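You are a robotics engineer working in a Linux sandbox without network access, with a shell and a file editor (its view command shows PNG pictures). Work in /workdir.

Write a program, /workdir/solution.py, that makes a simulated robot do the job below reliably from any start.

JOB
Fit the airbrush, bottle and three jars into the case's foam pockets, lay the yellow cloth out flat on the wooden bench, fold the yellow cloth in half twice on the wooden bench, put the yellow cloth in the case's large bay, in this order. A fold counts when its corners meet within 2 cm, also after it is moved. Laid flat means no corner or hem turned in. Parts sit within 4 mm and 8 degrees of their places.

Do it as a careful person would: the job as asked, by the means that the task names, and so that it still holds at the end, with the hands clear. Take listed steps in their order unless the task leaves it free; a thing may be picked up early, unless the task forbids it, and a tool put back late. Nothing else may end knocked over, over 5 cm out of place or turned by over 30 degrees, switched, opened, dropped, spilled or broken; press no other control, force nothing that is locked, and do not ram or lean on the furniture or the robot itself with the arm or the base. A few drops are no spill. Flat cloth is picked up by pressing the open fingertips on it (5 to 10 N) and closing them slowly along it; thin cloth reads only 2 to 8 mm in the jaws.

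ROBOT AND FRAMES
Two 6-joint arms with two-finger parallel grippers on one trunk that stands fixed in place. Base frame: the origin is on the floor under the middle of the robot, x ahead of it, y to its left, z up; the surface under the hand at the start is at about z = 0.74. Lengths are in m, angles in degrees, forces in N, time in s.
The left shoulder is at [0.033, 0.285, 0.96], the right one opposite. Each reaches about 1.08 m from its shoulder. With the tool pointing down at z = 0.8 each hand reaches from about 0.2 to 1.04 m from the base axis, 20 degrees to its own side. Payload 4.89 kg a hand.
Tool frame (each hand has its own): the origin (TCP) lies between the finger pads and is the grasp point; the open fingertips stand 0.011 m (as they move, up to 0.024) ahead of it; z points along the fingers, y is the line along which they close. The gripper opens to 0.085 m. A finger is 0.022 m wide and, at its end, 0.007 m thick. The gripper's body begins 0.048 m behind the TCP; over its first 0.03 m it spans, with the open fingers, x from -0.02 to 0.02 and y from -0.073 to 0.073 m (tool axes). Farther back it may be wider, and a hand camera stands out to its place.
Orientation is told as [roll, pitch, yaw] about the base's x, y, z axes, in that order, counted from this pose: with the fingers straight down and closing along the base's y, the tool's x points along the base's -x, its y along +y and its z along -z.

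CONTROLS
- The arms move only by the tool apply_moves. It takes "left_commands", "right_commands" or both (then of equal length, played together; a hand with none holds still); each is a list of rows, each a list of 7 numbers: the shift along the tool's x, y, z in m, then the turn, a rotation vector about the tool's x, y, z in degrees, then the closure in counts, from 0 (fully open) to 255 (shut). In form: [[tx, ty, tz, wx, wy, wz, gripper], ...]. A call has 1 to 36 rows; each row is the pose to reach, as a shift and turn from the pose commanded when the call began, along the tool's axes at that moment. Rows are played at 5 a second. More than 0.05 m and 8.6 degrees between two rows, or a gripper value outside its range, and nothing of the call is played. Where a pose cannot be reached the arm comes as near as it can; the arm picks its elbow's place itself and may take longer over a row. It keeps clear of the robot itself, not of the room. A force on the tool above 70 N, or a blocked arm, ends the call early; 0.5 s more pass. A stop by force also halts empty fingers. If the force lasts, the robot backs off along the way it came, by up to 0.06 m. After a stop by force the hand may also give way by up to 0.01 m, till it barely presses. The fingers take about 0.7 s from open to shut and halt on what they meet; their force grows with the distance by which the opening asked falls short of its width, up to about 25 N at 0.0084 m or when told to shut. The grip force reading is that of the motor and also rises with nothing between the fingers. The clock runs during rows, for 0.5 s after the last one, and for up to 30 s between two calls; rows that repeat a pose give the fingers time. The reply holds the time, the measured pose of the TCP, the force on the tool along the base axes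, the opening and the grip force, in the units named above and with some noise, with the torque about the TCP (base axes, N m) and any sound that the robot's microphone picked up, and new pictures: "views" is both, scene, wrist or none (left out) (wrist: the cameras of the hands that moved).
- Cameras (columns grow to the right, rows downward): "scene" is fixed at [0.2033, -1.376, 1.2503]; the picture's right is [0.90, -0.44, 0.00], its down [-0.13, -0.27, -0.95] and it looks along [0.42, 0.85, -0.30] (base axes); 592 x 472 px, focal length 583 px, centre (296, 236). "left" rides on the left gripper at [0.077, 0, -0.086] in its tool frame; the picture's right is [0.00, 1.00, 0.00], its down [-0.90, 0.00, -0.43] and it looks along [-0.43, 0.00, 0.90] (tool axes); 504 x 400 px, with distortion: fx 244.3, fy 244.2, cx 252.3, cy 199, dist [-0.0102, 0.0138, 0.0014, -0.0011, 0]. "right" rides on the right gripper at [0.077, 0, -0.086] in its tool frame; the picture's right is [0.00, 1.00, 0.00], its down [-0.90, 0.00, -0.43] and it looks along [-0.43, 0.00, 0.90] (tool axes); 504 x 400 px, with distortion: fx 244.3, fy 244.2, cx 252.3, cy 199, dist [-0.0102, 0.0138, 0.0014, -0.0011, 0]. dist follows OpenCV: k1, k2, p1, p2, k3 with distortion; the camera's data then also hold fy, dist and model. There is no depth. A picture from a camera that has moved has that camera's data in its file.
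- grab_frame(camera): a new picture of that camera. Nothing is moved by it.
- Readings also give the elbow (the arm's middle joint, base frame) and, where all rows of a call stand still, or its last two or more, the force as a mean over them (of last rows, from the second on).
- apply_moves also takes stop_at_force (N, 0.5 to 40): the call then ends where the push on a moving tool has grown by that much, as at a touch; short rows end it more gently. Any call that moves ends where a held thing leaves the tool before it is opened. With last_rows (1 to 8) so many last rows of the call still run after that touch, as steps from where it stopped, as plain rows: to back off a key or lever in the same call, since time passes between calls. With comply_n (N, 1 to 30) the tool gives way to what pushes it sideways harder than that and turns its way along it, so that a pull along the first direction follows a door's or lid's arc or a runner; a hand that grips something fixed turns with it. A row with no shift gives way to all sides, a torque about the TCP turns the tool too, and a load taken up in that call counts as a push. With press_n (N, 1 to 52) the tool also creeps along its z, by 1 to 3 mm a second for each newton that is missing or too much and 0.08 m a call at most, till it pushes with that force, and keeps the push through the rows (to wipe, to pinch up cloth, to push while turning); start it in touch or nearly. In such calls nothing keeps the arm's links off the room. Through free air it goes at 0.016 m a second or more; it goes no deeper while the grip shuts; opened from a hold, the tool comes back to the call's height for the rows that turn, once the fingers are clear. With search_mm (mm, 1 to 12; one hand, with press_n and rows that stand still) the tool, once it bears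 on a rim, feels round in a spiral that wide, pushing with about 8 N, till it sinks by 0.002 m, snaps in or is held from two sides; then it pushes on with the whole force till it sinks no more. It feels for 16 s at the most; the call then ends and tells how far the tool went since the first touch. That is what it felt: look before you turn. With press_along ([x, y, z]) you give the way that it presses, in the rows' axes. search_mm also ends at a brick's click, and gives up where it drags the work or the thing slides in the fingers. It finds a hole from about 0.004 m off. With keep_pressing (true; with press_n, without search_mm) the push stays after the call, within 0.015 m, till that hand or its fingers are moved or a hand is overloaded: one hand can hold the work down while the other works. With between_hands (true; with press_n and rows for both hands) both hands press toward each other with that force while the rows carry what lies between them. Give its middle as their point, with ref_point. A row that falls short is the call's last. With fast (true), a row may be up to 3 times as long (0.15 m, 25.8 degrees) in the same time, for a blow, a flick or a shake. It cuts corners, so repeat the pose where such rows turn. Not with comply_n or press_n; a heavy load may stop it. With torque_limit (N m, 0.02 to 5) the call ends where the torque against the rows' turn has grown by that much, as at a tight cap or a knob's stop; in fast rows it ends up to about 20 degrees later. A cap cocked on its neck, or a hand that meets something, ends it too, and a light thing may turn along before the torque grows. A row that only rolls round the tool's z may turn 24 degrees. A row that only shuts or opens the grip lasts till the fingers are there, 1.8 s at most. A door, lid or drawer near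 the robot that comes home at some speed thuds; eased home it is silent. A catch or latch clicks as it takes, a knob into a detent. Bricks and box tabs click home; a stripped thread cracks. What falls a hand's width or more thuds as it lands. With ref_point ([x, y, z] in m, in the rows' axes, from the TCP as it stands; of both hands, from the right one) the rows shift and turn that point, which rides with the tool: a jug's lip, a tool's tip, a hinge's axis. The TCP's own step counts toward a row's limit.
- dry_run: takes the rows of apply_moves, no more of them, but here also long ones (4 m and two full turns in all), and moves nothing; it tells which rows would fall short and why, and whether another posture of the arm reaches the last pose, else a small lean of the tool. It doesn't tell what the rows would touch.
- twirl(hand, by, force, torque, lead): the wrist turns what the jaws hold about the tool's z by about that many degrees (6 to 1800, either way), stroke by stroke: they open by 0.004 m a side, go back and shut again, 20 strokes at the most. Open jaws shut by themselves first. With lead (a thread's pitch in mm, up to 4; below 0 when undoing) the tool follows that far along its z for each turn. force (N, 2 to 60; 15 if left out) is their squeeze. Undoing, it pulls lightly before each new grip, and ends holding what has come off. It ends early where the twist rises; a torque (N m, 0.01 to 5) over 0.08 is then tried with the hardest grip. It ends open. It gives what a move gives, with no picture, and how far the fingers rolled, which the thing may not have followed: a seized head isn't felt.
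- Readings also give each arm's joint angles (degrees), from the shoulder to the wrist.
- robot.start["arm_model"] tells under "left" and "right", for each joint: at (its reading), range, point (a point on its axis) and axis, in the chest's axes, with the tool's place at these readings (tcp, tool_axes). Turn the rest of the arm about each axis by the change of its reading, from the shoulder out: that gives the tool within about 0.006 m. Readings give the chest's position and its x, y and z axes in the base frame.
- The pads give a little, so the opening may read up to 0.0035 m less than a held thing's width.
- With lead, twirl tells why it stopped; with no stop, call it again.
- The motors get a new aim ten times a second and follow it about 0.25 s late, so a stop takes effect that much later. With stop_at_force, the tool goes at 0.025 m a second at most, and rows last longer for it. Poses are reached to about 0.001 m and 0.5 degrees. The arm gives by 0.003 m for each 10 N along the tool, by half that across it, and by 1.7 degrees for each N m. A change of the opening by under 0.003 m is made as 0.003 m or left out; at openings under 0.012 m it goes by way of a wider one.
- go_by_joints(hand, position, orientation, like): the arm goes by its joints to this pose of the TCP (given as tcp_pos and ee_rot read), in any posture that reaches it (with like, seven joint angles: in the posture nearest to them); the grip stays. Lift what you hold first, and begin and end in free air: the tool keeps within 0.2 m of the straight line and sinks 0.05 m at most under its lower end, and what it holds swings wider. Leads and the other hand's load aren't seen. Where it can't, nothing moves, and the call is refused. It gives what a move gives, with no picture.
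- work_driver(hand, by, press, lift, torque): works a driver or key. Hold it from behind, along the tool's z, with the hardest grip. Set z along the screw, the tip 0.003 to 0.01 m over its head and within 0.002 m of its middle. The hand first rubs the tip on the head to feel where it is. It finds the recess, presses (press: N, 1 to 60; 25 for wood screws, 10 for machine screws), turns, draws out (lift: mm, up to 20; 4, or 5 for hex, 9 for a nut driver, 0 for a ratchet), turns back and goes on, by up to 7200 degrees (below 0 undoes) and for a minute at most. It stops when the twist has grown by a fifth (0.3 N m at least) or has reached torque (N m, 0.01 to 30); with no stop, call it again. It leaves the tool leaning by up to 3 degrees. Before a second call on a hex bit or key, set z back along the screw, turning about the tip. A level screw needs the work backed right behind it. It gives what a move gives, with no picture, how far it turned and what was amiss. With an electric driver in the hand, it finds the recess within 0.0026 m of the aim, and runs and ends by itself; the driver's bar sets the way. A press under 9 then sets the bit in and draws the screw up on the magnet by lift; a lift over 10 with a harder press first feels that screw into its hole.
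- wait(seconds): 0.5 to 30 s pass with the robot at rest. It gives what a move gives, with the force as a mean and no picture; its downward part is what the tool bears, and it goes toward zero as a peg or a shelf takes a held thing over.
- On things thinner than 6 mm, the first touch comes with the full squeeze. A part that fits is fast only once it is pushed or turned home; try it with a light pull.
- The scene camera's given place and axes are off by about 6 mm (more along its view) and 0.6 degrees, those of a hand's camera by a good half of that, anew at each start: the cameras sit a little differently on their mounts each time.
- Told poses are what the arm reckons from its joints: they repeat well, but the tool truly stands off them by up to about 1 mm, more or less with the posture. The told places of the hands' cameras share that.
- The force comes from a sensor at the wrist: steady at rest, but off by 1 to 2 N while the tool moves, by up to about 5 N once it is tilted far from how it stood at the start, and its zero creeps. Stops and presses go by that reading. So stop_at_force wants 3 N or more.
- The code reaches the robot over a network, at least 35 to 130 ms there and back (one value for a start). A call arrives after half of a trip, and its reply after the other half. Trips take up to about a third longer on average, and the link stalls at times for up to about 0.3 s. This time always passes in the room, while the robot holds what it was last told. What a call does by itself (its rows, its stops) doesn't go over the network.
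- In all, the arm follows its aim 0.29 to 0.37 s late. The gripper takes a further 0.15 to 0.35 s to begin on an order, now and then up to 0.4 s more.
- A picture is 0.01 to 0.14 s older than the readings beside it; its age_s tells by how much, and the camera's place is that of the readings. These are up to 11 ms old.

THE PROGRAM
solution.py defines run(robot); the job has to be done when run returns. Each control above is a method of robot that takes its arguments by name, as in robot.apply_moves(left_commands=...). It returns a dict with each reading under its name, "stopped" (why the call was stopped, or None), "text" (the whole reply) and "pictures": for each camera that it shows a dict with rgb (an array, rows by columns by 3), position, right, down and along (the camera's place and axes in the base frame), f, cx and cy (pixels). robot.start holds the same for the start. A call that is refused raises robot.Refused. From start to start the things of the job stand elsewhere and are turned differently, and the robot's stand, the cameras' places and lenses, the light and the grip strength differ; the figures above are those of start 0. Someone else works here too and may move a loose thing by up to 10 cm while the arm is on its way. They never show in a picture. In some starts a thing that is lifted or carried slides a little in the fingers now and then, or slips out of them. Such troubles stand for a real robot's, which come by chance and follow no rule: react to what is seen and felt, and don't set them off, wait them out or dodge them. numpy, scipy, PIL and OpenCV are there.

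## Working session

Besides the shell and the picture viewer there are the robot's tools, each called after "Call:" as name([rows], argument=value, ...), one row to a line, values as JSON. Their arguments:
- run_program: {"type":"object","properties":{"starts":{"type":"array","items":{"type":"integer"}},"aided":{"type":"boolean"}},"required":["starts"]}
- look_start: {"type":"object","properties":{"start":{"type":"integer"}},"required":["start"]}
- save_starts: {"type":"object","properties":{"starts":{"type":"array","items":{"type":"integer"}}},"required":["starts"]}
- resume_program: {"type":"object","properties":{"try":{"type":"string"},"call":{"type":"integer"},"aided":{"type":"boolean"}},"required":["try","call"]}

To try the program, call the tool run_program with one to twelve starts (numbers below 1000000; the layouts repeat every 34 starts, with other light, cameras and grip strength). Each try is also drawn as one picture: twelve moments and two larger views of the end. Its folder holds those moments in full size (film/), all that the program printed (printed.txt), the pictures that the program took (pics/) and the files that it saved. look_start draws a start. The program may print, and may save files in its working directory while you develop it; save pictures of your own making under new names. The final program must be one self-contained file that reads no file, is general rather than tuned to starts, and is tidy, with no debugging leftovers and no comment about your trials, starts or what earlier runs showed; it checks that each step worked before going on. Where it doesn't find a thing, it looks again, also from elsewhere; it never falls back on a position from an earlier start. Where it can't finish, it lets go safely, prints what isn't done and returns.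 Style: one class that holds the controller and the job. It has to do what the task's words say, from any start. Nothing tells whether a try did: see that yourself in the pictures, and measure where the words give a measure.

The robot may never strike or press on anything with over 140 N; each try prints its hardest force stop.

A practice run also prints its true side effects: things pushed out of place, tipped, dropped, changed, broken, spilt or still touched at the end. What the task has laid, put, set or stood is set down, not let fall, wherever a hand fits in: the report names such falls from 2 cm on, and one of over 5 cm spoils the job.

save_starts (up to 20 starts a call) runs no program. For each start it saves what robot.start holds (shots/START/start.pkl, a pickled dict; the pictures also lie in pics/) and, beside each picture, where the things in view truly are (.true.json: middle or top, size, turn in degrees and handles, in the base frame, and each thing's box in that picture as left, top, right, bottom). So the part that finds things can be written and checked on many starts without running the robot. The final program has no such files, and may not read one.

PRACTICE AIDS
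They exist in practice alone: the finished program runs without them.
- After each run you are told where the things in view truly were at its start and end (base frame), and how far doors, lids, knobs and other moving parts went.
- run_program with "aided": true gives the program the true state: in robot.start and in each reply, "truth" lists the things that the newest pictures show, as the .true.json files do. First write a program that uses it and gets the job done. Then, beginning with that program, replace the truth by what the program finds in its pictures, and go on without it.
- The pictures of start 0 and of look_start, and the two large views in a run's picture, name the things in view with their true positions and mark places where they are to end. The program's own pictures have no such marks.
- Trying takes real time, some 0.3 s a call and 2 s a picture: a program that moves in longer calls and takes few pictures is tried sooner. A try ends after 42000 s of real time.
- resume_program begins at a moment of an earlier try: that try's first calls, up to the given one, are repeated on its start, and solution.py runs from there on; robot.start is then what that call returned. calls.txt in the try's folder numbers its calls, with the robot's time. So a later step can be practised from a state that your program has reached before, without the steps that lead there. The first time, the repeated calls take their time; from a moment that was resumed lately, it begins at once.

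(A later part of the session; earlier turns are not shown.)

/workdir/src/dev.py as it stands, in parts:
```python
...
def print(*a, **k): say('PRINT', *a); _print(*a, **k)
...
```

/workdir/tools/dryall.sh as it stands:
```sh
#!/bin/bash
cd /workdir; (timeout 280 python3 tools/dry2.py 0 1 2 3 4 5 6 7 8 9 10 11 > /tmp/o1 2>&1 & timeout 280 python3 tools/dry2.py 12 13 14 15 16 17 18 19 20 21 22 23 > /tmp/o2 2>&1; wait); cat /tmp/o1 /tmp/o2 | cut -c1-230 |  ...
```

```bash
cd /workdir; cat src/00_head.py src/10_class.py src/70_air.py
```

```text
"""Packs an airbrush kit into its case, then spreads, folds and stows the yellow cloth."""
import functools
import itertools
from types import SimpleNamespace as Record

import cv2
import numpy as np
from scipy import ndimage, optimize
from scipy.spatial.transform import Rotation

HANDS = ("left", "right")
OTHER = {"left": "right", "right": "left"}
UP = np.array([0.0, 0.0, 1.0])
TOOL_DOWN = np.diag([-1.0, 1.0, -1.0])
FULL_OPENING = 0.0853
CAMERA_PLACE = np.array([0.077, 0.0, -0.086])
HAND_BALLS = np.array([[0.08, 0, -0.095, 0.032], [0.05, 0, -0.125, 0.03], [0, 0.045, -0.06, 0.028],
                       [0, -0.045, -0.06, 0.028], [0, 0.035, -0.01, 0.022], [0, -0.035, -0.01, 0.022],
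                       [0, 0, 0.005, 0.02]])
FINGER_REACH = 0.0238
CLEAR_HEIGHT = 0.15
# Straight pieces of the open gripper's outline as its own camera sees it: one half, tool axes, mm.
GRIPPER_EDGES = np.array([[9.1, -43.1, 9.0, 9.2, -47.8, 9.1], [-10.9, -42.4, -25.7, -10.9, -42.5, 8.4],
                          [-9.1, -42.9, 11.0, 5.4, -42.8, 11.0], [-11.0, -45.4, -27.0, -11.0, -42.3, -27.0],
                          [17.2, -21.7, -58.7, 17.1, -29.1, -50.1], [11.0, -7.2, -49.7, 10.9, -13.6, -49.6],
                          [10.9, -0.6, -51.6, 10.6, -6.0, -50.0], [7.7, -55.1, -9.7, 7.7, -55.1, -24.6],
                          [8.4, -58.4, -32.6, 7.9, -65.3, -34.6]]).reshape(-1, 2, 3) / 1000

BENCH_SIZE = (0.79, 1.19)
BOARD_SIZE = (0.2, 0.24, 0.008)
MAP_STEP, SHAPE_STEP = 0.004, 0.0015
SURVEY_STOPS, SURVEY_HEIGHT = [(0.4, 0.36, -0.16), (0.56, 0.3, -0.24), (0.72, 0.36, -0.16)], 0.33

# The case in its own axes: the origin under its middle, the large bay toward +y.
CASE_SIZE = (0.2386, 0.3426, 0.0315)
BAY_MIDDLE, BAY_SIZE = np.array([0.0, 0.066, 0.004]), (0.232, 0.204)
FOAM_TOP, POCKET_FLOOR = 0.0245, 0.0135
ROUND_POCKETS = [(0.0838, -0.0677, 0.0199), (0.0239, -0.0657, 0.0164), (-0.0319, -0.0657, 0.0164), (-0.0877, -0.0657, 0.0164)]
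AIRBRUSH_POCKET = np.array([
    (-81.7, -138), (-81.7, -121.2), (-52.7, -121.2), (-52.7, -95.8), (-33.1, -95.8), (-33.1, -121.2), (-18.6, -121.2),
    (-18.6, -111.4), (-7, -111.4), (-7, -121.2), (3.1, -121.2), (3.1, -103.7), (30.8, -103.7), (30.8, -121.2),
    (71.8, -121.2), (71.8, -138), (30.8, -138), (30.8, -155.5), (3.1, -155.5), (3.1, -138), (-3, -138), (-3, -163.5),
    (-22.9, -163.5), (-22.9, -138)]) / 1000

CASE_SHARE = 0.32
PACK_STEPS = 26

CLOTH_SIDE = 0.33
HANG_HEIGHT = 0.52
HOLDS_CLOTH = 0.0007
LAYER = 0.00108
CLOTH_STEPS, STRICT_STEPS = 56, 44
PINCH = 0.05
HEM_IN, SIDE_IN, FOLD_IN = 0.014, 0.016, 0.022
# Scooping up the edge of folded cloth: how far in the inner finger pins it, the jaws' opening, how high that finger stands
# over the outer one, the greatest lean, the push, and the least opening at which the jaws hold all layers.
TWO_LAYERS = Record(inset=0.041, opening=0.049, thick=0.002, lean=8, force=10, held=0.0039)
FOUR_LAYERS = Record(inset=0.064, opening=0.074, thick=0.0033, lean=7, force=11, held=0.0057)
TURNING_LEAN, PAT_OPENING, STOW_OPENING = 40, 0.066, 0.058
# How far a fingertip reaches over a corner, from its two sides, in feeling for the layers there.
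WHOLE_CORNER, CORNER_TIPS = (0.024, 0.024), [(0.015, 0.015), (0.02, 0.01), (0.01, 0.02)]
MOST_SHIFT, ROOM_WANTED = 0.038, 0.035


class Trouble(Exception):
    """A step that can't be done."""


def unit(v):
    v = np.asarray(v, float)
    return v / max(np.linalg.norm(v), 1e-12)


def norm(v):
    return float(np.linalg.norm(v))


def wrap(degrees):
    return (degrees + 180.0) % 360.0 - 180.0


def turn(axis, degrees):
    return Rotation.from_rotvec(unit(axis) * degrees, degrees=True).as_matrix()


def tool(roll=0.0, pitch=0.0, yaw=0.0):
    """Tool axes (as columns) for an orientation as the robot tells it."""
    return Rotation.from_euler("xyz", [roll, pitch, yaw], degrees=True).as_matrix() @ TOOL_DOWN


def heading(v):
    return float(np.degrees(np.arctan2(v[1], v[0])))


def upright(R):
    return tool(yaw=heading(-R[:, 0]))


def toward(degrees):
    return np.array([np.cos(np.radians(degrees)), np.sin(np.radians(degrees)), 0.0])


def at_height(p, z):
    return np.array([p[0], p[1], z], float)


def finger_reach(opening):
    """How far the fingertips stand ahead of the TCP."""
    return float(np.interp(opening, [0, 0.02, 0.04, 0.055, 0.07, FULL_OPENING], [FINGER_REACH, 0.0237, 0.0225, 0.0202, 0.0165, 0.011]))


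def angle_about(axis, a, b):
    """Angle from a to b round the axis."""
    a, b = a - axis * (a @ axis), b - axis * (b @ axis)
    return float(np.degrees(np.arctan2(axis @ np.cross(a, b), a @ b)))


def gap_between(balls, others):
    return float(np.min(np.linalg.norm(balls[:, None, :3] - others[None, :, :3], axis=2) - balls[:, 3:] - others[:, 3]))


def box_at(middle, yaw, size, top, rounding=0.0):
    return Record(middle=at_height(middle, 0), yaw=yaw, half=np.array(size[:2]) / 2 - rounding, top=top, rounding=rounding)


def outside(box, points):
    """Level distance of points from an upright box, below zero inside it."""
    local = np.abs((np.asarray(points)[..., :2] - box.middle[:2]) @ turn(UP, box.yaw)[:2, :2]) - box.half
    return np.linalg.norm(np.maximum(local, 0), axis=-1) + np.minimum(local.max(axis=-1), 0) - box.rounding


def placed(frame, pose):
    """A pose that is given in a frame's axes, in the axes that the frame is given in."""
    return frame[0] + frame[1] @ pose[0], frame[1] @ pose[1]


def relative(frame, pose):
    return frame[1].T @ (pose[0] - frame[0]), frame[1].T @ pose[1]


def backed(pose, distance):
    """A tool pose, drawn back along the fingers."""
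    return pose[0] - distance * pose[1][:, 2], pose[1]


def lifted(pose, height):
    return pose[0] + height * UP, pose[1]


def per_hand(steps):
    """Each hand's list of poses, from steps that have a pose for every hand."""
    return {hand: [step[hand] for step in steps] for hand in steps[0]}


def degrees_between(a, b):
    return float(np.degrees(np.arccos(np.clip(unit(a) @ unit(b), -1, 1))))


class Job:
    """The robot's controller and the job that it does."""

    def __init__(self, robot):
        self.robot = robot
        self.reading = dict(robot.start)
        self.closure = {hand: 0 for hand in HANDS}
        self.mount = {camera: np.zeros(6) for camera in HANDS + ("scene",)}
        self.unladen = dict.fromkeys(HANDS, 0.0)
        self.wood = {}
        self.top = 0.74
        self.bench = Record(near=-9.0, far=9.0, right=-9.0, left=9.0)
        self.boxes = {}
        self.heap = None
        self.case = None
        self.parts = []
        self.packed = set()
        self.held_width = 0.0
        self.homes = {}
        self.case_from = None
        self.cloth_at = None
        self.bitten = []
        self.holding = None
        self.led = np.zeros(3)
        self.tugs = 2
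        self.lays_made = 0
        self.folded_back = False
        self.drawn = []
        self.share = 0.0
        self.missed = []
        self.arms = {}
        for hand in HANDS:
            self.measure_arm(hand)

    # ------------------------------------------------------------------ the cloth in the air

    def side_poses(self, hand, point, pitches):
        """Headings and axes in which a hand may come at a hanging point, the easiest first."""
        ahead = heading(point - self.arms[hand].base)
        for swing, pitch in itertools.product((0, 15, -15, 30, -30, 45, 60), pitches):
            course = ahead - self.side(hand) * swing
            yield toward(course), tool(0, pitch, course)

    def side_room(self, hand, p, R, margin=4.0):
        """The same as room, for a hand that points sideways, whose wrist also has to keep off the robot's body."""
        arm = self.arms[hand]
        return min(self.room(hand, p, R, margin), norm((p - arm.hand * R[:, 2] - arm.base)[:2]) - 0.255)

    def station(self, holder):
        """A place high over free bench to hang the cloth, and a pose from which the other hand sees it there."""
        hand = OTHER[holder]
        grid = self.bench_grid(0.02)
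        grid = grid[self.within_reach(holder, grid, 0.36, 0.69) & self.within_reach(hand, grid, 0.55, 0.9)]
        merit = (np.minimum(self.free(grid, 0.02), 0.14) + np.minimum(self.free(grid, 0.05, edge=False), 0.17)
                 - 0.15 * np.abs(grid[:, 1] + 0.1 * self.side(hand)) - 0.05 * self.within_reach(hand, grid, 0.0, 0.64))
        for spot in grid[np.argsort(-merit)]:
            place = spot + HANG_HEIGHT * UP
            if self.room(holder, place, tool(yaw=-90 * self.side(holder)), margin=3.0) < 0:
                continue
            for course, R in self.side_poses(hand, place, (-62, -52)):
                p = spot + 0.22 * UP - 0.29 * course - R @ CAMERA_PLACE
                if self.room(hand, p, R) > 0.02:
                    return place, (p, R)
        raise Trouble("there is no room to hang the cloth up")

    def keep_hold(self, hands):
        if not all(self.opening(hand) > HOLDS_CLOTH for hand in hands):
            raise Trouble("the cloth has slipped out of the jaws")

    def find_tip(self, holder):
        """Hangs the cloth up and spins it before the other hand's camera; gives its lowest corner in the holder's axes."""
        hand = OTHER[holder]
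        place, viewpoint = self.station(holder)
        spins = [tool(yaw=heading(place - self.arms[holder].base) - self.side(holder) * spin) for spin in (145, 100, 55, 10)]
        p, R = self.pose(hand)
        self.closure[hand] = 0
        ways = [{holder: [self.pose(holder), (place, spins[0])], hand: [(p + [0, 0.05 * self.side(hand), 0], R), *via, viewpoint]}
                for via in ([], [(viewpoint[0], upright(viewpoint[1]))])]
        self.move(max(ways, key=lambda way: self.leeway(self.plan(way, 0.22)) > 0), turn_speed=42)
        self.cloth_at = at_height(place, self.top)
        for drop in (0.0, 0.11, 0.2):
            self.go(holder, place - drop * UP, spins[0])
            self.rest(1.0)
            self.keep_hold([holder])
            views = [in_tool_axes(self.look(hand), self.pose(holder))]
            if (yellow(views[0]) & views[0].seen).sum() > 4500:
                break
        for R in spins[1:]:
            self.go(holder, place - drop * UP, R, turn_speed=42)
            self.keep_hold([holder])
            views.append(in_tool_axes(self.look(hand), self.pose(holder)))
        tip = hanging_tip(views, 0.022)
        if tip is None or not 0.12 < tip.length < 0.5:
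            raise Trouble("the hanging cloth isn't to be seen")
        return tip

    def take_tip(self, holder, tip):
        """The free hand comes at the hanging corner edge-on and takes it by its faces; False where it misses."""
        hand, p = OTHER[holder], self.pose(holder)[0]
        best = None
        for order, (course, axes) in enumerate(self.side_poses(hand, p, (-70, -60))):
            for way, height, away in itertools.product((tip.along, -tip.along), (0.14, 0.11, 0.17, 0.22), (0.0, 0.06, 0.12)):
                yaw = heading(course) - heading(TOOL_DOWN @ way)
                place, spun = at_height(p + away * unit(p - self.arms[hand].base), self.top + height + tip.grip[2]), tool(yaw=yaw)
                target = place + spun @ tip.grip
                before = target - 0.095 * course
                gap = min(self.room(holder, place, spun, margin=2.0), self.room(hand, target, axes), self.side_room(hand, before, axes, margin=6.0))
                merit = (min(gap, 0.02) - 2e-4 * order - 5e-5 * abs(wrap(yaw + 90 * self.side(holder))) - 0.1 * max(way @ tip.grip, 0)
                         - 0.03 * away)
                if best is None or merit > best[0]:
                    best = (merit, place, spun, target, before, axes)
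        _, place, spun, target, before, axes = best
        self.move({holder: [(place, spun)], hand: [(before, axes)]}, turn_speed=40)
        self.rest(1.0)
        self.go(hand, target, axes, speed=0.12)
        self.jaws([hand], 0.0, rows=2)
        if self.opening(hand) > HOLDS_CLOTH:
            return True
        self.jaws([hand], FULL_OPENING)
        self.go(hand, before)
        return False

    def level_hands(self, low, goals):
        """Swings the hand that holds the lower end up round the other one, till both are at their goals."""
        high = OTHER[low]
        start = {hand: self.pose(hand) for hand in HANDS}
        first, last = start[low][0] - start[high][0], goals[low][0] - goals[high][0]
        ways = {hand: self.between(hand, start[hand], goals[hand])[0] for hand in HANDS}
        targets = {hand: [] for hand in HANDS}
        for t in (0.25, 0.5, 0.75, 1.0):
            p, R = ways[high](t)
            line = unit(unit(first) * np.cos(t * np.pi / 2) + unit(last) * np.sin(t * np.pi / 2))
            targets[high].append((p, R))
            targets[low].append((p + line * (norm(first) + t * (norm(last) - norm(first)) - 0.02 * np.sin(t * np.pi)),
                                 ways[low](t)[1]))
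        return self.move(targets, speed=0.2, turn_speed=42)

    def abreast(self, middle, span):
        """Both hands side by side and pointing down, their cameras outward."""
        return {hand: (middle + [0, self.side(hand) * span / 2, 0], tool(yaw=-90 * self.side(hand))) for hand in HANDS}

    def span(self):
        return norm(self.pose("left")[0] - self.pose("right")[0])

    def stretch(self):
        """Draws the cloth taut between the hands, gently."""
        way = unit(self.pose("left")[0] - self.pose("right")[0])
        pull = float(np.clip(3 - self.force("left") @ way, 1, 6.5))
        for rows in (9, 8, 8, 8):
            self.keep_hold(HANDS)
            (p, R), span = self.pose("left"), self.span()
            self.play({"left": [(p, R)] * rows}, press_n=pull, press_along=[float(v) for v in R.T @ way])
            if self.span() < span + 0.012:
                break
        self.keep_hold(HANDS)

    def find_diagonal(self, holder):
        """Passes the hanging cloth from hand to hand, by its lowest corner, till the hands hold two opposite corners."""
        by_corner = False
        for _ in range(7):
            tip = self.find_tip(holder)
            if self.take_tip(holder, tip):
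                self.level_hands(OTHER[holder], self.abreast(self.cloth_at + 0.38 * UP, max(self.span() - 0.025, 0.17)))
                if by_corner and tip.length > 0.38 and min(map(self.opening, HANDS)) > HOLDS_CLOTH:
                    return self.stretch()
                if self.opening(OTHER[holder]) > HOLDS_CLOTH:
                    self.jaws([holder], FULL_OPENING, rows=2)
                    holder, by_corner = OTHER[holder], True
        raise Trouble("the cloth's corners weren't found")
```

```bash
cd /workdir; cat src/75_lay.py; cat exp/r7.py
```

```text
    # ------------------------------------------------------------------ pinching and laying

    def footing(self, place, R, opening):
        """The pose in which jaws that come down at a place meet something, and how far a fingertip is off the ground then."""
        swept = [(x, y, finger_reach(opening)) for x in (-0.011, 0, 0.011) for y in np.linspace(-opening / 2, opening / 2, 11)]
        points = at_height(place, 0) + np.vstack([finger_points(opening), swept]) @ R.T
        boxes = [box for name, box in self.boxes.items() if name not in ("case", "shirt")] + case_boxes(self.case)
        z = max(self.top - points[:, 2].min(), *((box.top - points[:, 2])[outside(box, points) < 0.003].max(initial=0) for box in boxes))
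        fingertips = place + np.outer([1, -1], R[:, 1]) * (opening + 0.007) / 2
        return (at_height(place, z), R), z - finger_reach(opening) - self.ground(fingertips).min()

    def grip_choices(self, places, opening, uneven=0.001):
        """Poses for hands that close along given directions at given places, the roomiest first."""
        found = []
        for flips in itertools.product((-90, 90), repeat=len(places)):
            feet = {hand: self.footing(p, tool(yaw=heading(closing) + flip), opening) for (hand, (p, closing)), flip in zip(places.items(), flips)}
            if all(off < uneven for _, off in feet.values()):
                grips = {hand: pose for hand, (pose, _) in feet.items()}
                between = self.apart(self.others_parked(grips))
                if min(between, *(self.room(hand, *lifted(grips[hand], z), margin=2.0) for hand in grips for z in (0, 0.13))) > 0.004:
                    roll = sum(max(abs(self.posture(hand, *grips[hand]).joints[5]) - 100, 0) for hand in grips)
                    found.append((min(between, 0.1) - 0.001 * roll, grips))
        return [grips for _, grips in sorted(found, key=lambda entry: -entry[0])]

    def stands(self, places, out, opening):
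        """Ways for the hands to stand with one pad at each place and the other farther out; each as places and upright axes."""
        return [{hand: (places[hand], R) for hand, (_, R) in grips.items()}
                for grips in self.grip_choices({hand: (p + opening / 2 * out, out) for hand, p in places.items()}, opening)]

    def edge_poses(self, stands, out, height, lean, opening=0.0):
        """The poses of hands that lean toward out, their inner pads' ends so high over their stands."""
        return {hand: on_edge(at_height(p, self.ground(p) + height), R, out, lean, opening) for hand, (p, R) in stands.items()}

    def press(self, hands, force):
        self.play_pressing({hand: [self.pose(hand)] * 6 for hand in hands}, force)

    def touch_down(self, grips, opening, force, glides=None):
        """Sets open fingertips on the cloth; with glides they come so far close over it, and push over what stands up there."""
        starts = {hand: (p - (glides or {}).get(hand, 0.0), R) for hand, (p, R) in grips.items()}
        self.come(moved(starts, 0.025 * UP), opening)
        self.through([moved(starts, 0.006 * UP)], speed=0.025, stop_at_force=6)
        if glides:
            self.through([moved(grips, 0.005 * UP)], speed=0.05)
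        self.press(grips, force)

    def rub(self, shifts, openings, force, rows):
        """Takes the jaws from one opening to another and each hand along by its shift, with the fingertips pressed down all the while."""
        shares = np.clip(np.arange(rows + 2) / rows, 0, 1)
        widths = np.interp(shares, [0, 1], openings)
        ways = [(t, finger_reach(openings[0]) - finger_reach(width)) for t, width in zip(shares, widths)]
        rows = {hand: [backed((self.pose(hand)[0] + t * shift, self.pose(hand)[1]), -sink) for t, sink in ways[:1] + ways[:-1]]
                for hand, shift in shifts.items()}
        self.play_pressing(rows, force, {hand: [self.counts(width) for width in widths] for hand in shifts})

    def pinch(self, grips, opening, force=8):
        """Pinches the lying cloth and lifts it a little; False where a hand has got none."""
        self.touch_down(grips, opening, force)
        self.rub(dict.fromkeys(grips, 0.0), (opening, 0.0), force, 10)
        self.shift(list(grips), 0.025 * UP, speed=0.06)
        return all(HOLDS_CLOTH < self.opening(hand) < 0.014 for hand in grips)

    def scoop(self, stands, out, layers):
        """One finger pins the folded cloth while the other comes in along the bench under its edge; False where layers are left behind."""
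        widths = np.interp(np.arange(12), [0, 10], [layers.opening, 0])
        leans = np.minimum(np.degrees(np.arcsin(layers.thick / (widths + 0.007))), layers.lean)
        steps = [self.edge_poses(stands, out, layers.thick, lean, width) for lean, width in zip(leans, widths)]
        self.touch_down(steps[0], layers.opening, layers.force)
        rows = {hand: [(step[hand][0] + self.pose(hand)[0] - steps[0][hand][0], step[hand][1]) for step in steps[:1] + steps[:-1]] for hand in stands}
        self.play_pressing(rows, layers.force, {hand: [self.counts(width) for width in widths] for hand in stands})
        self.shift(list(stands), 0.02 * UP, speed=0.06)
        return all(layers.held < self.opening(hand) < 0.016 for hand in stands)

    def unscoop(self, stands, out, wide):
        """Sets scooped cloth down; the inner finger pins it while the other draws out from under its edge."""
        self.through([self.edge_poses(stands, out, 0.008, 0)], speed=0.05)
        self.press(stands, 4)
        self.rub(dict.fromkeys(stands, wide / 2 * out), (0.0, wide), 4, 6)
        self.rise(stands)

    def pat(self, place, out, slide):
        """Presses the curled edge of folded cloth flat, with open jaws that slide toward out as they come down on it."""
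        hands = sorted(HANDS, key=lambda hand: norm(self.pose(hand)[0] - place))
        for grips in [grips for hand in hands for grips in self.grip_choices({hand: (place, np.cross(UP, out))}, PAT_OPENING, 0.009)][:1]:
            self.come(moved(grips, 0.035 * UP - slide * out), PAT_OPENING)
            self.through([moved(grips, 0.025 * UP - slide * out), moved(grips, 0.007 * UP)], speed=0.04)
            self.press(grips, 6)
            self.rise(grips)

    def feel(self, hand, foot, slide=0.0, glide=0.004):
        """Brings shut fingers down on a place, sliding there so high over the ground, and presses; gives the height at which they rest."""
        p, R = foot
        way = [at_height(self.pose(hand)[0], p[2] + 0.02), p - slide + 0.02 * UP, p - 0.7 * slide + glide * UP, p + glide * UP]
        self.move({hand: [(point, R) for point in way]}, speed=0.08)
        self.press([hand], 4)
        return self.pose(hand)[0][2]

    def plan_feel(self, corner, a, b):
        """A hand and its poses for feeling a corner: on bare ground beside it, on all of it, and on its tip; or None."""
        for hand, (u, v) in itertools.product(sorted(HANDS, key=lambda hand: abs(norm(corner - self.arms[hand].base) - 0.6)), ((a, b), (b, a))):
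            place = lambda over: corner + (0.007 - over[0]) * u + (0.011 - over[1]) * v
            for grips in self.grip_choices({hand: (place(WHOLE_CORNER), u)}, 0.0):
                p, R = grips[hand]
                poses = lambda overs: [(at_height(place(over), p[2]), R) for over in overs if place(over)[0] > self.bench.near
                                       and self.footing(place(over), R, 0.0)[0][0][2] < p[2] + 0.001
                                       and self.leeway_through([{hand: (at_height(place(over), p[2]), R)}]) > 0]
                bare, tips = poses([(-0.009, 0.03), (0.03, -0.009), (-0.009, 0.09), (0.09, -0.009)]), poses(CORNER_TIPS)
                if bare and tips and poses([(0.06, 0.06)]):
                    return Record(hand=hand, bare=bare[0], whole=(p, R), tips=tips)
        return None

    def land(self, hands, back=0.0):
        """Lowers shut fingers onto the cloth that they hold, moving back over the last of the way."""
        ways = {}
        for hand in hands:
            p, R = self.pose(hand)
            z = self.ground(p, 0.012) + FINGER_REACH + 0.005
            ways[hand] = [(at_height(p, min(p[2], z + 0.026)), R), (at_height(p + back, z), R)]
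        self.move(ways, speed=0.05)

    def unpinch(self, hands):
        """Undoes a pinch that went wrong."""
        self.land(hands)
        self.press(hands, 5)
        self.rub(dict.fromkeys(hands, 0.0), (0.0, PINCH), 5, 4)
        self.rise(hands)

    def smooth_out(self, out):
        """Sets the held hem down so that it isn't turned in, draws out the slack behind it, and strokes it flat."""
        self.land(HANDS, -0.025 * out)
        self.shift(HANDS, 0.055 * out, speed=0.08)
        self.press(HANDS, 5)
        self.press(HANDS, 13)
        self.rub(dict.fromkeys(HANDS, 0.031 * out), (0.0, 0.062), 13, 9)
        self.rise(HANDS)

    def release(self, hands, out):
        """Lets the laid cloth go, the hands moving toward out so that the fingers behind don't rub over it."""
        share, opening = np.linspace(0, 1, 5)[[1, 2, 3, 4, 4]], 0.044
        self.play({hand: [(self.pose(hand)[0] + t * opening / 2 * out, self.pose(hand)[1]) for t in share] for hand in hands},
                  {hand: [self.counts(min(1.5 * t, 1) * opening) for t in share] for hand in hands})
        self.rise(hands)

    def leeway_through(self, steps):
        """The least clearance through steps that end on the bench and through rising from there, with an idle hand parked."""
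        return self.leeway(per_hand([self.others_parked(step) for step in [*steps, moved(steps[-1], 0.13 * UP)]]))

    @staticmethod
    def in_frame(poses, facing):
        """Poses as seen from their middle, looking in a direction."""
        frame, middle = turn(UP, facing), np.mean([p for p, _ in poses.values()], axis=0)
        return {hand: (frame.T @ (p - middle) * [1, 1, 0], frame.T @ R) for hand, (p, R) in poses.items()}

    def drag_way(self, lay):
        """Waypoints that lay down cloth hanging so deep under the fingers, trailing as they move out to their end."""
        frame, depth, touch = turn(UP, lay.out), lay.depth, lay.depth + lay.sag + FINGER_REACH
        steps = [(-depth - lay.slide, touch + 0.03, lay.lean), (-depth - lay.slide + 0.005, touch + 0.012, lay.lean),
                 (-depth, touch - 0.02, lay.lean), (-0.02, lay.height + 0.008, 0), (0.0, lay.height, 0)]
        return {hand: [(at_height(lay.end + frame @ (p + [x, 0, 0]), self.ground(lay.end + frame @ p, 0.015) + z),
                        frame @ turn([0, 1, 0], lean) @ R) for x, z, lean in steps] for hand, (p, R) in lay.hold.items()}

    def lays(self, holds, outline, depth, final=True, slide=0.07, sag=0.022, height=0.032, course=0, enough=0.04):
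        """Ways to lay the cloth down, the best first: those that have enough room round it, near the robot's middle and on course.

        Each way to hold it gives the hands' poses and the heading in which it may be dragged from them. The outline is
        seen from the hands' middle, looking that way. Unless the lay is final, the cloth may lie on the board."""
        grid, found = self.bench_grid(0.0125), []
        off_all, off_tall, off_tall_on_way = self.free_map(), self.free_map(0.02), self.free_map(0.02, edge=False)
        for (grips, facing), out in itertools.product(holds, range(-180, 180, 10)):
            hold, frame, ends = self.in_frame(grips, facing), turn(UP, out), grid
            if abs(wrap(out - facing)) > 125 or (len(hold) == 2 and unit(frame @ hold["left"][0])[1] < -0.01):
                continue
            for hand, (p, _) in hold.items():
                ends = ends[self.within_reach(hand, ends + frame @ (p + [0.07, 0, 0]), 0.31, 0.9)
                            & self.within_reach(hand, ends + frame @ (p - [depth + slide, 0, 0]), 0.3, 0.92)]
            lying = ends[:, None] + outline @ frame.T
            clear = off_all(lying).min(axis=1)
            touching = lying - (depth + slide + 0.02 + outline[:, 0].min()) * toward(out)
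            gap = np.minimum(clear if final else off_tall(lying).min(axis=1), off_tall_on_way(touching).min(axis=1) + 0.03)
            merit = (np.minimum(gap, enough) + 0.1 * np.minimum(clear, 2 * enough) - 0.008 * abs(np.sin(np.radians(out - course)))
                     - 4e-5 * abs(wrap(out - facing)) - 0.03 * np.linalg.norm(lying.mean(axis=1)[:, :2] - [0.58, 0], axis=1))
            found += [(merit[k] - 1e-4 * lean, Record(grips=grips, hold=hold, end=ends[k], out=out, swing=wrap(out - facing), gap=gap[k], depth=depth,
                                                      slide=slide, sag=sag, height=height, lean=lean))
                      for k in np.argsort(-merit)[:15:3] for lean in (0, 22)]
        return [lay for _, lay in sorted(found, key=lambda entry: -entry[0])[:400]]

    def can_lay(self, lay):
        rows = {hand: [lifted(lay.grips[hand], 0.03), *points, lifted((points[-1][0] + 0.07 * toward(lay.out), points[-1][1]), 0.12)]
                for hand, points in self.drag_way(lay).items()}
        return self.leeway({hand: rows.get(hand, [self.park(hand)] * 7) for hand in HANDS}) > 0.006

    def plan_spread(self, holds, depth):
        """Where to lay the cloth out by two corners, with room to stroke its hem forward and to tug it back."""
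        return next(filter(self.can_lay, self.lays(holds, oblong(depth - 0.02, CLOTH_SIDE + 0.05, CLOTH_SIDE), depth, height=0.07)), None)

    def carry_to(self, goals):
        """Carries the cloth to where the hands are at their goals, turning two hands as one."""
        if len(goals) == 1:
            return self.move({hand: [goal] for hand, goal in goals.items()}, speed=0.13, turn_speed=30)
        start = {hand: self.pose(hand) for hand in HANDS}
        middles = [(poses["left"][0] + poses["right"][0]) / 2 for poses in (start, goals)]
        lines = [poses["left"][0] - poses["right"][0] for poses in (start, goals)]
        swing = wrap(heading(lines[1]) - heading(lines[0]))
        ways = {hand: Rotation.from_matrix(start[hand][1].T @ turn(UP, -swing) @ goals[hand][1]).as_rotvec() for hand in HANDS}
        targets = {hand: [] for hand in HANDS}
        for t in np.linspace(0, 1, 2 + int(abs(swing) / 15))[1:]:
            line = toward(heading(lines[0]) + t * swing) * (norm(lines[0]) + t * (norm(lines[1]) - norm(lines[0])))
            for hand in HANDS:
                targets[hand].append((middles[0] + t * (middles[1] - middles[0]) + self.side(hand) * line / 2,
                                      turn(UP, t * swing) @ start[hand][1] @ Rotation.from_rotvec(t * ways[hand]).as_matrix()))
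        return self.move(targets, speed=0.16, turn_speed=34)

    def drag(self, lay):
        """Lays the hanging cloth down."""
        points = self.drag_way(lay)
        self.carry_to({hand: way[0] for hand, way in points.items()})
        self.cloth_at = lay.end - lay.depth / 2 * toward(lay.out)
        self.keep_hold(points)
        self.move({hand: way[1:] for hand, way in points.items()}, speed=0.11)
        self.keep_hold(points)

def restore(j, run, upto):
    f = open(f'/workdir/runs/{run}/log2.pkl', 'rb'); L = []
    try:
        while 1: L.append(pickle.load(f))
    except EOFError: pass
    T = {}
    for e in L[:upto + 1]:
        if e['wood'] is not None: j.wood[e['cam']] = e['wood']; j.mount[e['cam']] = e['mount']
        T.update({o['name']: o for o in e['truth'] or []})
    b = T['wooden bench']['top']; j.bench = Record(near=b[0] - .395, far=b[0] + .395, left=b[1] + .595, right=b[1] - .595)
    o = T['airbrush case']; j.case = at_height(o['centre'], .74), turn(UP, o['yaw']); j.boxes = {'case': box_at(j.case[0], o['yaw'], CASE_SIZE, .74 + CASE_SIZE[2])}
    o = T['airbrush board']; j.boxes['board'] = box_at(o['centre'], o['yaw'], BOARD_SIZE, .748); j.boxes['shirt'] = box_at([b[0] + .11, b[1] + .387], 0, [.25, .26], .792, .1)
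    j.packed = set(range(5)); j.note_packed(range(5)); j.cloth_at = at_height(T['yellow cloth']['centre'], .74); j.why = 'fold'; j.T = list(T.values()); j.led = toward(180)
short = lambda v: str(np.round(1000 * np.asarray(v)).astype(int).tolist()).replace(' ', '')
def show(j, tag, cam='scene'):
    j.look(cam, tag); t = j.state()
    print(tag, short(t.C - .74 * UP), 'sides', short(t.sides), t.open)
def ear(j, k):
    """the crease's middle, the way in, and the flap's depth"""
    C = j.corners(); nominal = C[k - 1] + C[(k + 1) % 4] - C[(k + 2) % 4]; u = unit((C[(k + 2) % 4] - nominal) * [1, 1, 0])
    return at_height((nominal + C[k]) / 2, .74), u, norm((nominal - C[k])[:2]) / 2
def hem(j, a, b, inset, offsets=(.11, -.11)):
    """places so far inside the line of two true corners, and the way in"""
    C = at_height(j.corners().mean(0), .74), *[at_height(j.corners()[k], .74) for k in (a, b)]; line = unit(C[1] - C[2]); u = np.cross(UP, line); u *= np.sign(u @ (C[0] - C[1]))
    return [(C[1] + C[2]) / 2 + inset * u + o * line for o in offsets], u
def fingers(j, places, closing, opening=0.0):
    """grips for one or two places"""
    if len(places) == 1: options = [{h: (places[0], closing)} for h in sorted(HANDS, key=lambda h: abs(norm(places[0] - j.arms[h].base) - .6))]
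    else: options = [dict(zip(HANDS, [(p, closing) for p in pair])) for pair in sorted((places, places[::-1]), key=lambda pair: pair[1][1] - pair[0][1])]
    return next(g for o in options for g in j.grip_choices(o, opening, .009))
def slide(j, places, closing, shift, force, opening=0.0, rows=9, tag='slid'):
    g = fingers(j, places, closing, opening); j.touch_down(g, opening, force); F0 = [j.force(h) for h in g]
    j.rub(dict.fromkeys(g, shift), (opening, opening), force, rows); print(list(g), 'F', [(j.force(h) - f).round(1).tolist() for h, f in zip(g, F0)])
    j.rise(g); show(j, tag, list(g)[0])
def flip(j, way, side_in=.016, hem_in=.014, pinch=.05, rel='lean', lean=40, h=.011, wide=.024, fwd=.075, depth=.27, scoop=False):
    """takes the hem that lies toward way, and lays the cloth down turned over"""
    sh = Job.see_cloth(j, .41, 1); side = max(sides(sh), key=lambda s: -s.inward @ way); corners = j.shared_out(side.ends)[0]; inward = side.inward
    line = unit(corners['left'].p - corners['right'].p)
    places = {h_: (corners[h_].p - j.side(h_) * side_in * line + (hem_in + pinch / 2) * inward, inward) for h_ in HANDS}
    choices = j.grip_choices(places, pinch)[:2]
    lay = next(filter(j.can_lay, j.lays([(g, heading(inward)) for g in choices], oblong(depth - .02, CLOTH_SIDE + .05, CLOTH_SIDE), depth, height=.05))); grips = lay.grips
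    print('lay out', lay.out, 'swing %.0f gap %.3f' % (lay.swing, lay.gap), Job.pinch(j, grips, pinch), [mm(j.opening(h_)) for h_ in HANDS])
    start = {hand: w[0] for hand, w in j.drag_way(lay).items()}
    onward = ((start["left"][0] + start["right"][0] - grips["left"][0] - grips["right"][0]) / 2 + 0.14 * inward) / 2
    j.through([j.within_arms({hand: (at_height(p + shift, j.top + z), R) for hand, (p, R) in grips.items()}) for shift, z in ((0.08 * inward, 0.17), (onward, depth + 0.05))], speed=.17)
    Job.carry_to(j, start); show(j, 'hanging'); Job.drag(j, lay); out = toward(lay.out); j.led = out
    stands = {h_: (at_height(j.pose(h_)[0], .74), upright(j.pose(h_)[1])) for h_ in HANDS}
    if rel == 'lean':
        j.through([j.edge_poses(moved(stands, .02 * out), out, h, lean)], speed=.08); j.look('left', 'leaned')
        widths = [wide / 3, 2 * wide / 3] + [wide] * 11
        off = [j.edge_poses(moved(stands, (.02 + fwd * t) * out), -out, h, np.interp(t, [0, .8], [-lean, 0]), w) for t, w in zip(np.clip(np.arange(-4, 9) / 8, 0, 1), widths)]
        j.play(per_hand(off), {h_: [j.counts(w) for w in widths] for h_ in HANDS}); j.rise(HANDS)
    if rel == 'plain': Job.land(j, HANDS, .02 * out); j.release(HANDS, out)
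    j.cloth_at = lay.end - .09 * out; j.see_cloth(.41, 1); show(j, 'flipped', 'left')
def steps(j, n):
    for _ in range(n):
        sh = j.see_cloth(.41, 1); ok = j.draw_flat(sh); show(j, 'drawn %s' % ok)
def flat_loop(j, n, lays=1):
    j.lays_made, j.tugs, j.share = lays, 2, 2.0; j.drawn = [Record(way=UP, aside=UP)] * 2
    for k in range(n):
        sh = j.see_cloth(.41); t = j.state(); ok = neat(sh, 0, 1); print(k, '%.2f' % (sh.area / .1089), short(t.sides), 'z', short(t.C[:, 2] - .74), ok)
        if ok: return sh
        j.flatten(sh, 0)
def tops(j, spine, trials):
    sh = Job.see_cloth(j, .41, 1); box = bounds(sh); out, half = nearest_side(box, -spine); along = np.cross(UP, out); show(j, 'folded', 'scene')
    for off, kind, par, inset in trials:
        edge = box.middle + half * out + off * along; t0 = time.time()
        hands = sorted(HANDS, key=lambda h: abs(norm(edge - j.arms[h].base) - .6))
        if kind == 'scoop':
            layers = Record(inset=inset, opening=inset + .008, thick=par, lean=8, force=10, held=0)
            st = next(st for h in hands for st in j.stands({h: edge - inset * out}, out, layers.opening)); h = list(st)[0]
            Job.scoop(j, st, out, layers); w = j.opening(h); j.look(h, 'held'); j.unscoop(st, out, layers.opening - .004)
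        else:
            g = next(g for h in hands for g in j.grip_choices({h: (edge - (.014 + inset / 2) * out, out)}, inset)); h = list(g)[0]
            Job.pinch(j, g, inset, par); w = j.opening(h); j.look(h, 'held'); j.unpinch([h])
        print(off, kind, par, inset, h, 'w', mm(w), round(time.time() - t0))
    Job.see_cloth(j, .41, 1); show(j, 'end')
def experiment(j):
    name = '/workdir/exp/q%s.txt' % os.getcwd().split('start')[1]
    q = open(name).read().strip().split('\n'); open(name, 'w').write('\n'.join(q[1:]))
    j.limit = 2500; j.R = lambda run, k: restore(j, run, k); exec(q[0], dict(globals(), j=j)); print('real', round(time.time() - j.t0))
```

```bash
cd /workdir; cat > exp/r8.py <<'E'
def experiment(j):
    print('clock', j.reading['clock'])
E
python3 tools/build.py r8; (bash tools/dryall.sh > /tmp/dryall.out 2>&1 &) ; cat src/dev.py | head -60 | cut -c1-200
```

```text
import pickle, time, sys, os, json
LOG = open('dev.txt', 'w', buffering=1)
PK = open('log2.pkl', 'wb')
_print = print
def say(*a): _print(*a, file=LOG)
def print(*a, **k): say('PRINT', *a); _print(*a, **k)
np.set_printoptions(precision=4, suppress=True, linewidth=200)
mm = lambda v: np.round(1000 * np.asarray(v, float), 1)
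class Tap:
    def __init__(s, robot, job): s.r, s.j, s.start, s.Refused, s.n = robot, job, robot.start, robot.Refused, 0; s.spent = {}
    def __getattr__(s, name):
        f = getattr(s.r, name)
        def g(**k):
            s.n += 1; t = time.time()
            if t - s.j.t0 > s.j.limit: raise SystemError('real time is up')
            out = f(**k); s.spent[name] = s.spent.get(name, 0) + time.time() - t
            if name == 'grab_frame': s.j.frame = out
            return out
        return g
class Dev(Job):
    def __init__(s, robot):
        s.log = []; s.t0 = time.time(); s.limit = 1800
        super().__init__(Tap(robot, s))
        s.T = robot.start.get('truth')
    def look(s, camera, tag=''):
        v = super().look(camera)
        s.T = s.frame.get('truth', s.T)
        v.index = len(s.log); tag = tag or ' '.join(sys._getframe(k).f_code.co_name for k in (1, 2, 3) if sys._getframe(k).f_code.co_name[0] != '<')
        tag = tag.replace('look ', '')
        pic = {k: x for k, x in s.frame['pictures'][camera].items() if k != 'rgb'}
        e = dict(cam=camera, tag=tag, pic=pic, truth=s.frame.get('truth'), mount=s.mount[camera], wood=s.wood.get(camera), call=s.robot.n,
                 reading={k: x for k, x in s.reading.items() if k not in ('pictures', 'text', 'arm_model', 'truth')})
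        s.log.append(tag); pickle.dump(e, PK); PK.flush()
        say('  look', v.index, camera, tag, 'call', s.robot.n)
        return v
    def play(s, poses, closures=None, **o):
        lee = s.leeway(poses)
        ok = super().play(poses, closures, **o)
        r = s.reading
        say('   [%d %.0f/%.0f]' % (s.robot.n, r['clock'], time.time() - s.t0), ' | '.join(f"{h[0]} {r[h+'_tcp_pos']} {r[h+'_ee_rot']} w={r[h+'_gripper_width']} F={r[h+'_ft_force']}" + (f" T={r[h+'_tor
              *[l[:200] for l in r['text'].split('\n') if 'out of reach' in l or 'sound' in l or 'heard' in l or 'search' in l])
        return ok
    def true(s, name):
        return [o for o in (s.T or []) if o['name'] == name]
    def versus(s, part):
        T = s.true({'jar': 'mixing jar', 'bottle': 'cleaner bottle', 'airbrush': 'airbrush'}[part.kind.name]); m = middle_of(part)
        txt = f'{part.kind.name} {getattr(part,"score",0):.2f} at {m.round(3)} tilt {degrees_between(part.R[:,2],UP):.0f}'
        if T:
            o = min(T, key=lambda o: norm(m - o['centre'])); txt += f' err {mm(m - o["centre"])} true tilt {o["tilt"]}'
        return txt
    def inspect(s, point):
        f = super().inspect(point); say('INSPECT', point.round(3), [s.versus(p) for p in f]); return f
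    def search_parts(s, n):
        super().search_parts(n); say('SEARCH', n, [s.versus(p) for p in s.parts])
    def note_case(s, views, guess, *tries):
        ok = super().note_case(views, guess, *tries); T = s.true('airbrush case')
        say('CASE', ok, *([s.case[0], heading(s.case[1][:, 0])] if ok else []), *([mm(s.case[0][:2] - T[0]['centre'][:2]), round(wrap(heading(s.case[1][:, 0]) - T[0]['yaw']), 1)] if T and ok else []))
    def take(s, part, grip):
        say('TAKE', s.versus(part), grip.hand, 'slant', grip.slant, 'gap %.3f' % grip.gap); super().take(part, grip); say('TOOK', s.opening(grip.hand))
```

Call:
resume_program(try="056_start117", call=1, aided=true)

```text
start 117: the program ran to its end; ended at 2 s after 0 calls; force stops 0; side effects: none; picture: runs/064_start117/film.png
truly, at the start (base frame, m): airbrush case middle [0.509, -0.21, 0.755], turned -87.0 degrees; airbrush middle [0.376, 0.407, 0.754], turned -33.0 degrees; mixing jar middle [0.659, 0.483, 0.756], turned 92.0 degrees; mixing jar middle [0.5, 0.583, 0.756], turned 2.0 degrees; mixing jar middle [0.449, 0.517, 0.771], turned -25.0 degrees; cleaner bottle middle [0.596, 0.287, 0.759], turned -180.0 degrees; yellow cloth middle [0.486, 0.148, 0.77], its own corners [[0.464, 0.147, 0.741], [0.546, 0.064, 0.75], [0.505, 0.217, 0.792], [0.466, 0.274, 0.741]], 19% lying open; wooden bench top [0.695, 0.095, 0.74], turned -90.0 degrees; case's large bay top [0.575, -0.207, 0.744], turned -87.0 degrees; airbrush board middle [0.498, 0.445, 0.744], turned -89.0 degrees; teal club t-shirt middle [0.797, 0.482, 0.784], its own corners (two of the hem, then the upper outer ends) [[0.703, 0.474, 0.743], [0.808, 0.502, 0.742], [0.716, 0.354, 0.752], [0.728, 0.542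, 0.741]], the middle of its top edge [0.907, 0.451, 0.744], 12% lying open
truly, at the end (base frame, m): airbrush case middle [0.509, -0.21, 0.755], turned -87.0 degrees; airbrush middle [0.376, 0.407, 0.754], turned -33.0 degrees; mixing jar middle [0.659, 0.483, 0.756], turned 92.0 degrees; mixing jar middle [0.5, 0.583, 0.756], turned 2.0 degrees; mixing jar middle [0.449, 0.517, 0.771], turned -25.0 degrees; cleaner bottle middle [0.596, 0.287, 0.759], turned -180.0 degrees; yellow cloth middle [0.486, 0.148, 0.77], its own corners [[0.464, 0.147, 0.741], [0.546, 0.064, 0.75], [0.505, 0.217, 0.792], [0.466, 0.274, 0.741]], 19% lying open; wooden bench top [0.695, 0.095, 0.74], turned -90.0 degrees; case's large bay top [0.575, -0.207, 0.744], turned -87.0 degrees; teal club t-shirt middle [0.797, 0.482, 0.784], its own corners (two of the hem, then the upper outer ends) [[0.703, 0.474, 0.743], [0.808, 0.502, 0.742], [0.716, 0.354, 0.752], [0.728, 0.542, 0.741]], the middle of its top edge [0.907, 0.451, 0.744], 12% lying open; airbrush board middle [0.498, 0.445, 0.744], turned -89.0 degrees
clock 1.7
```

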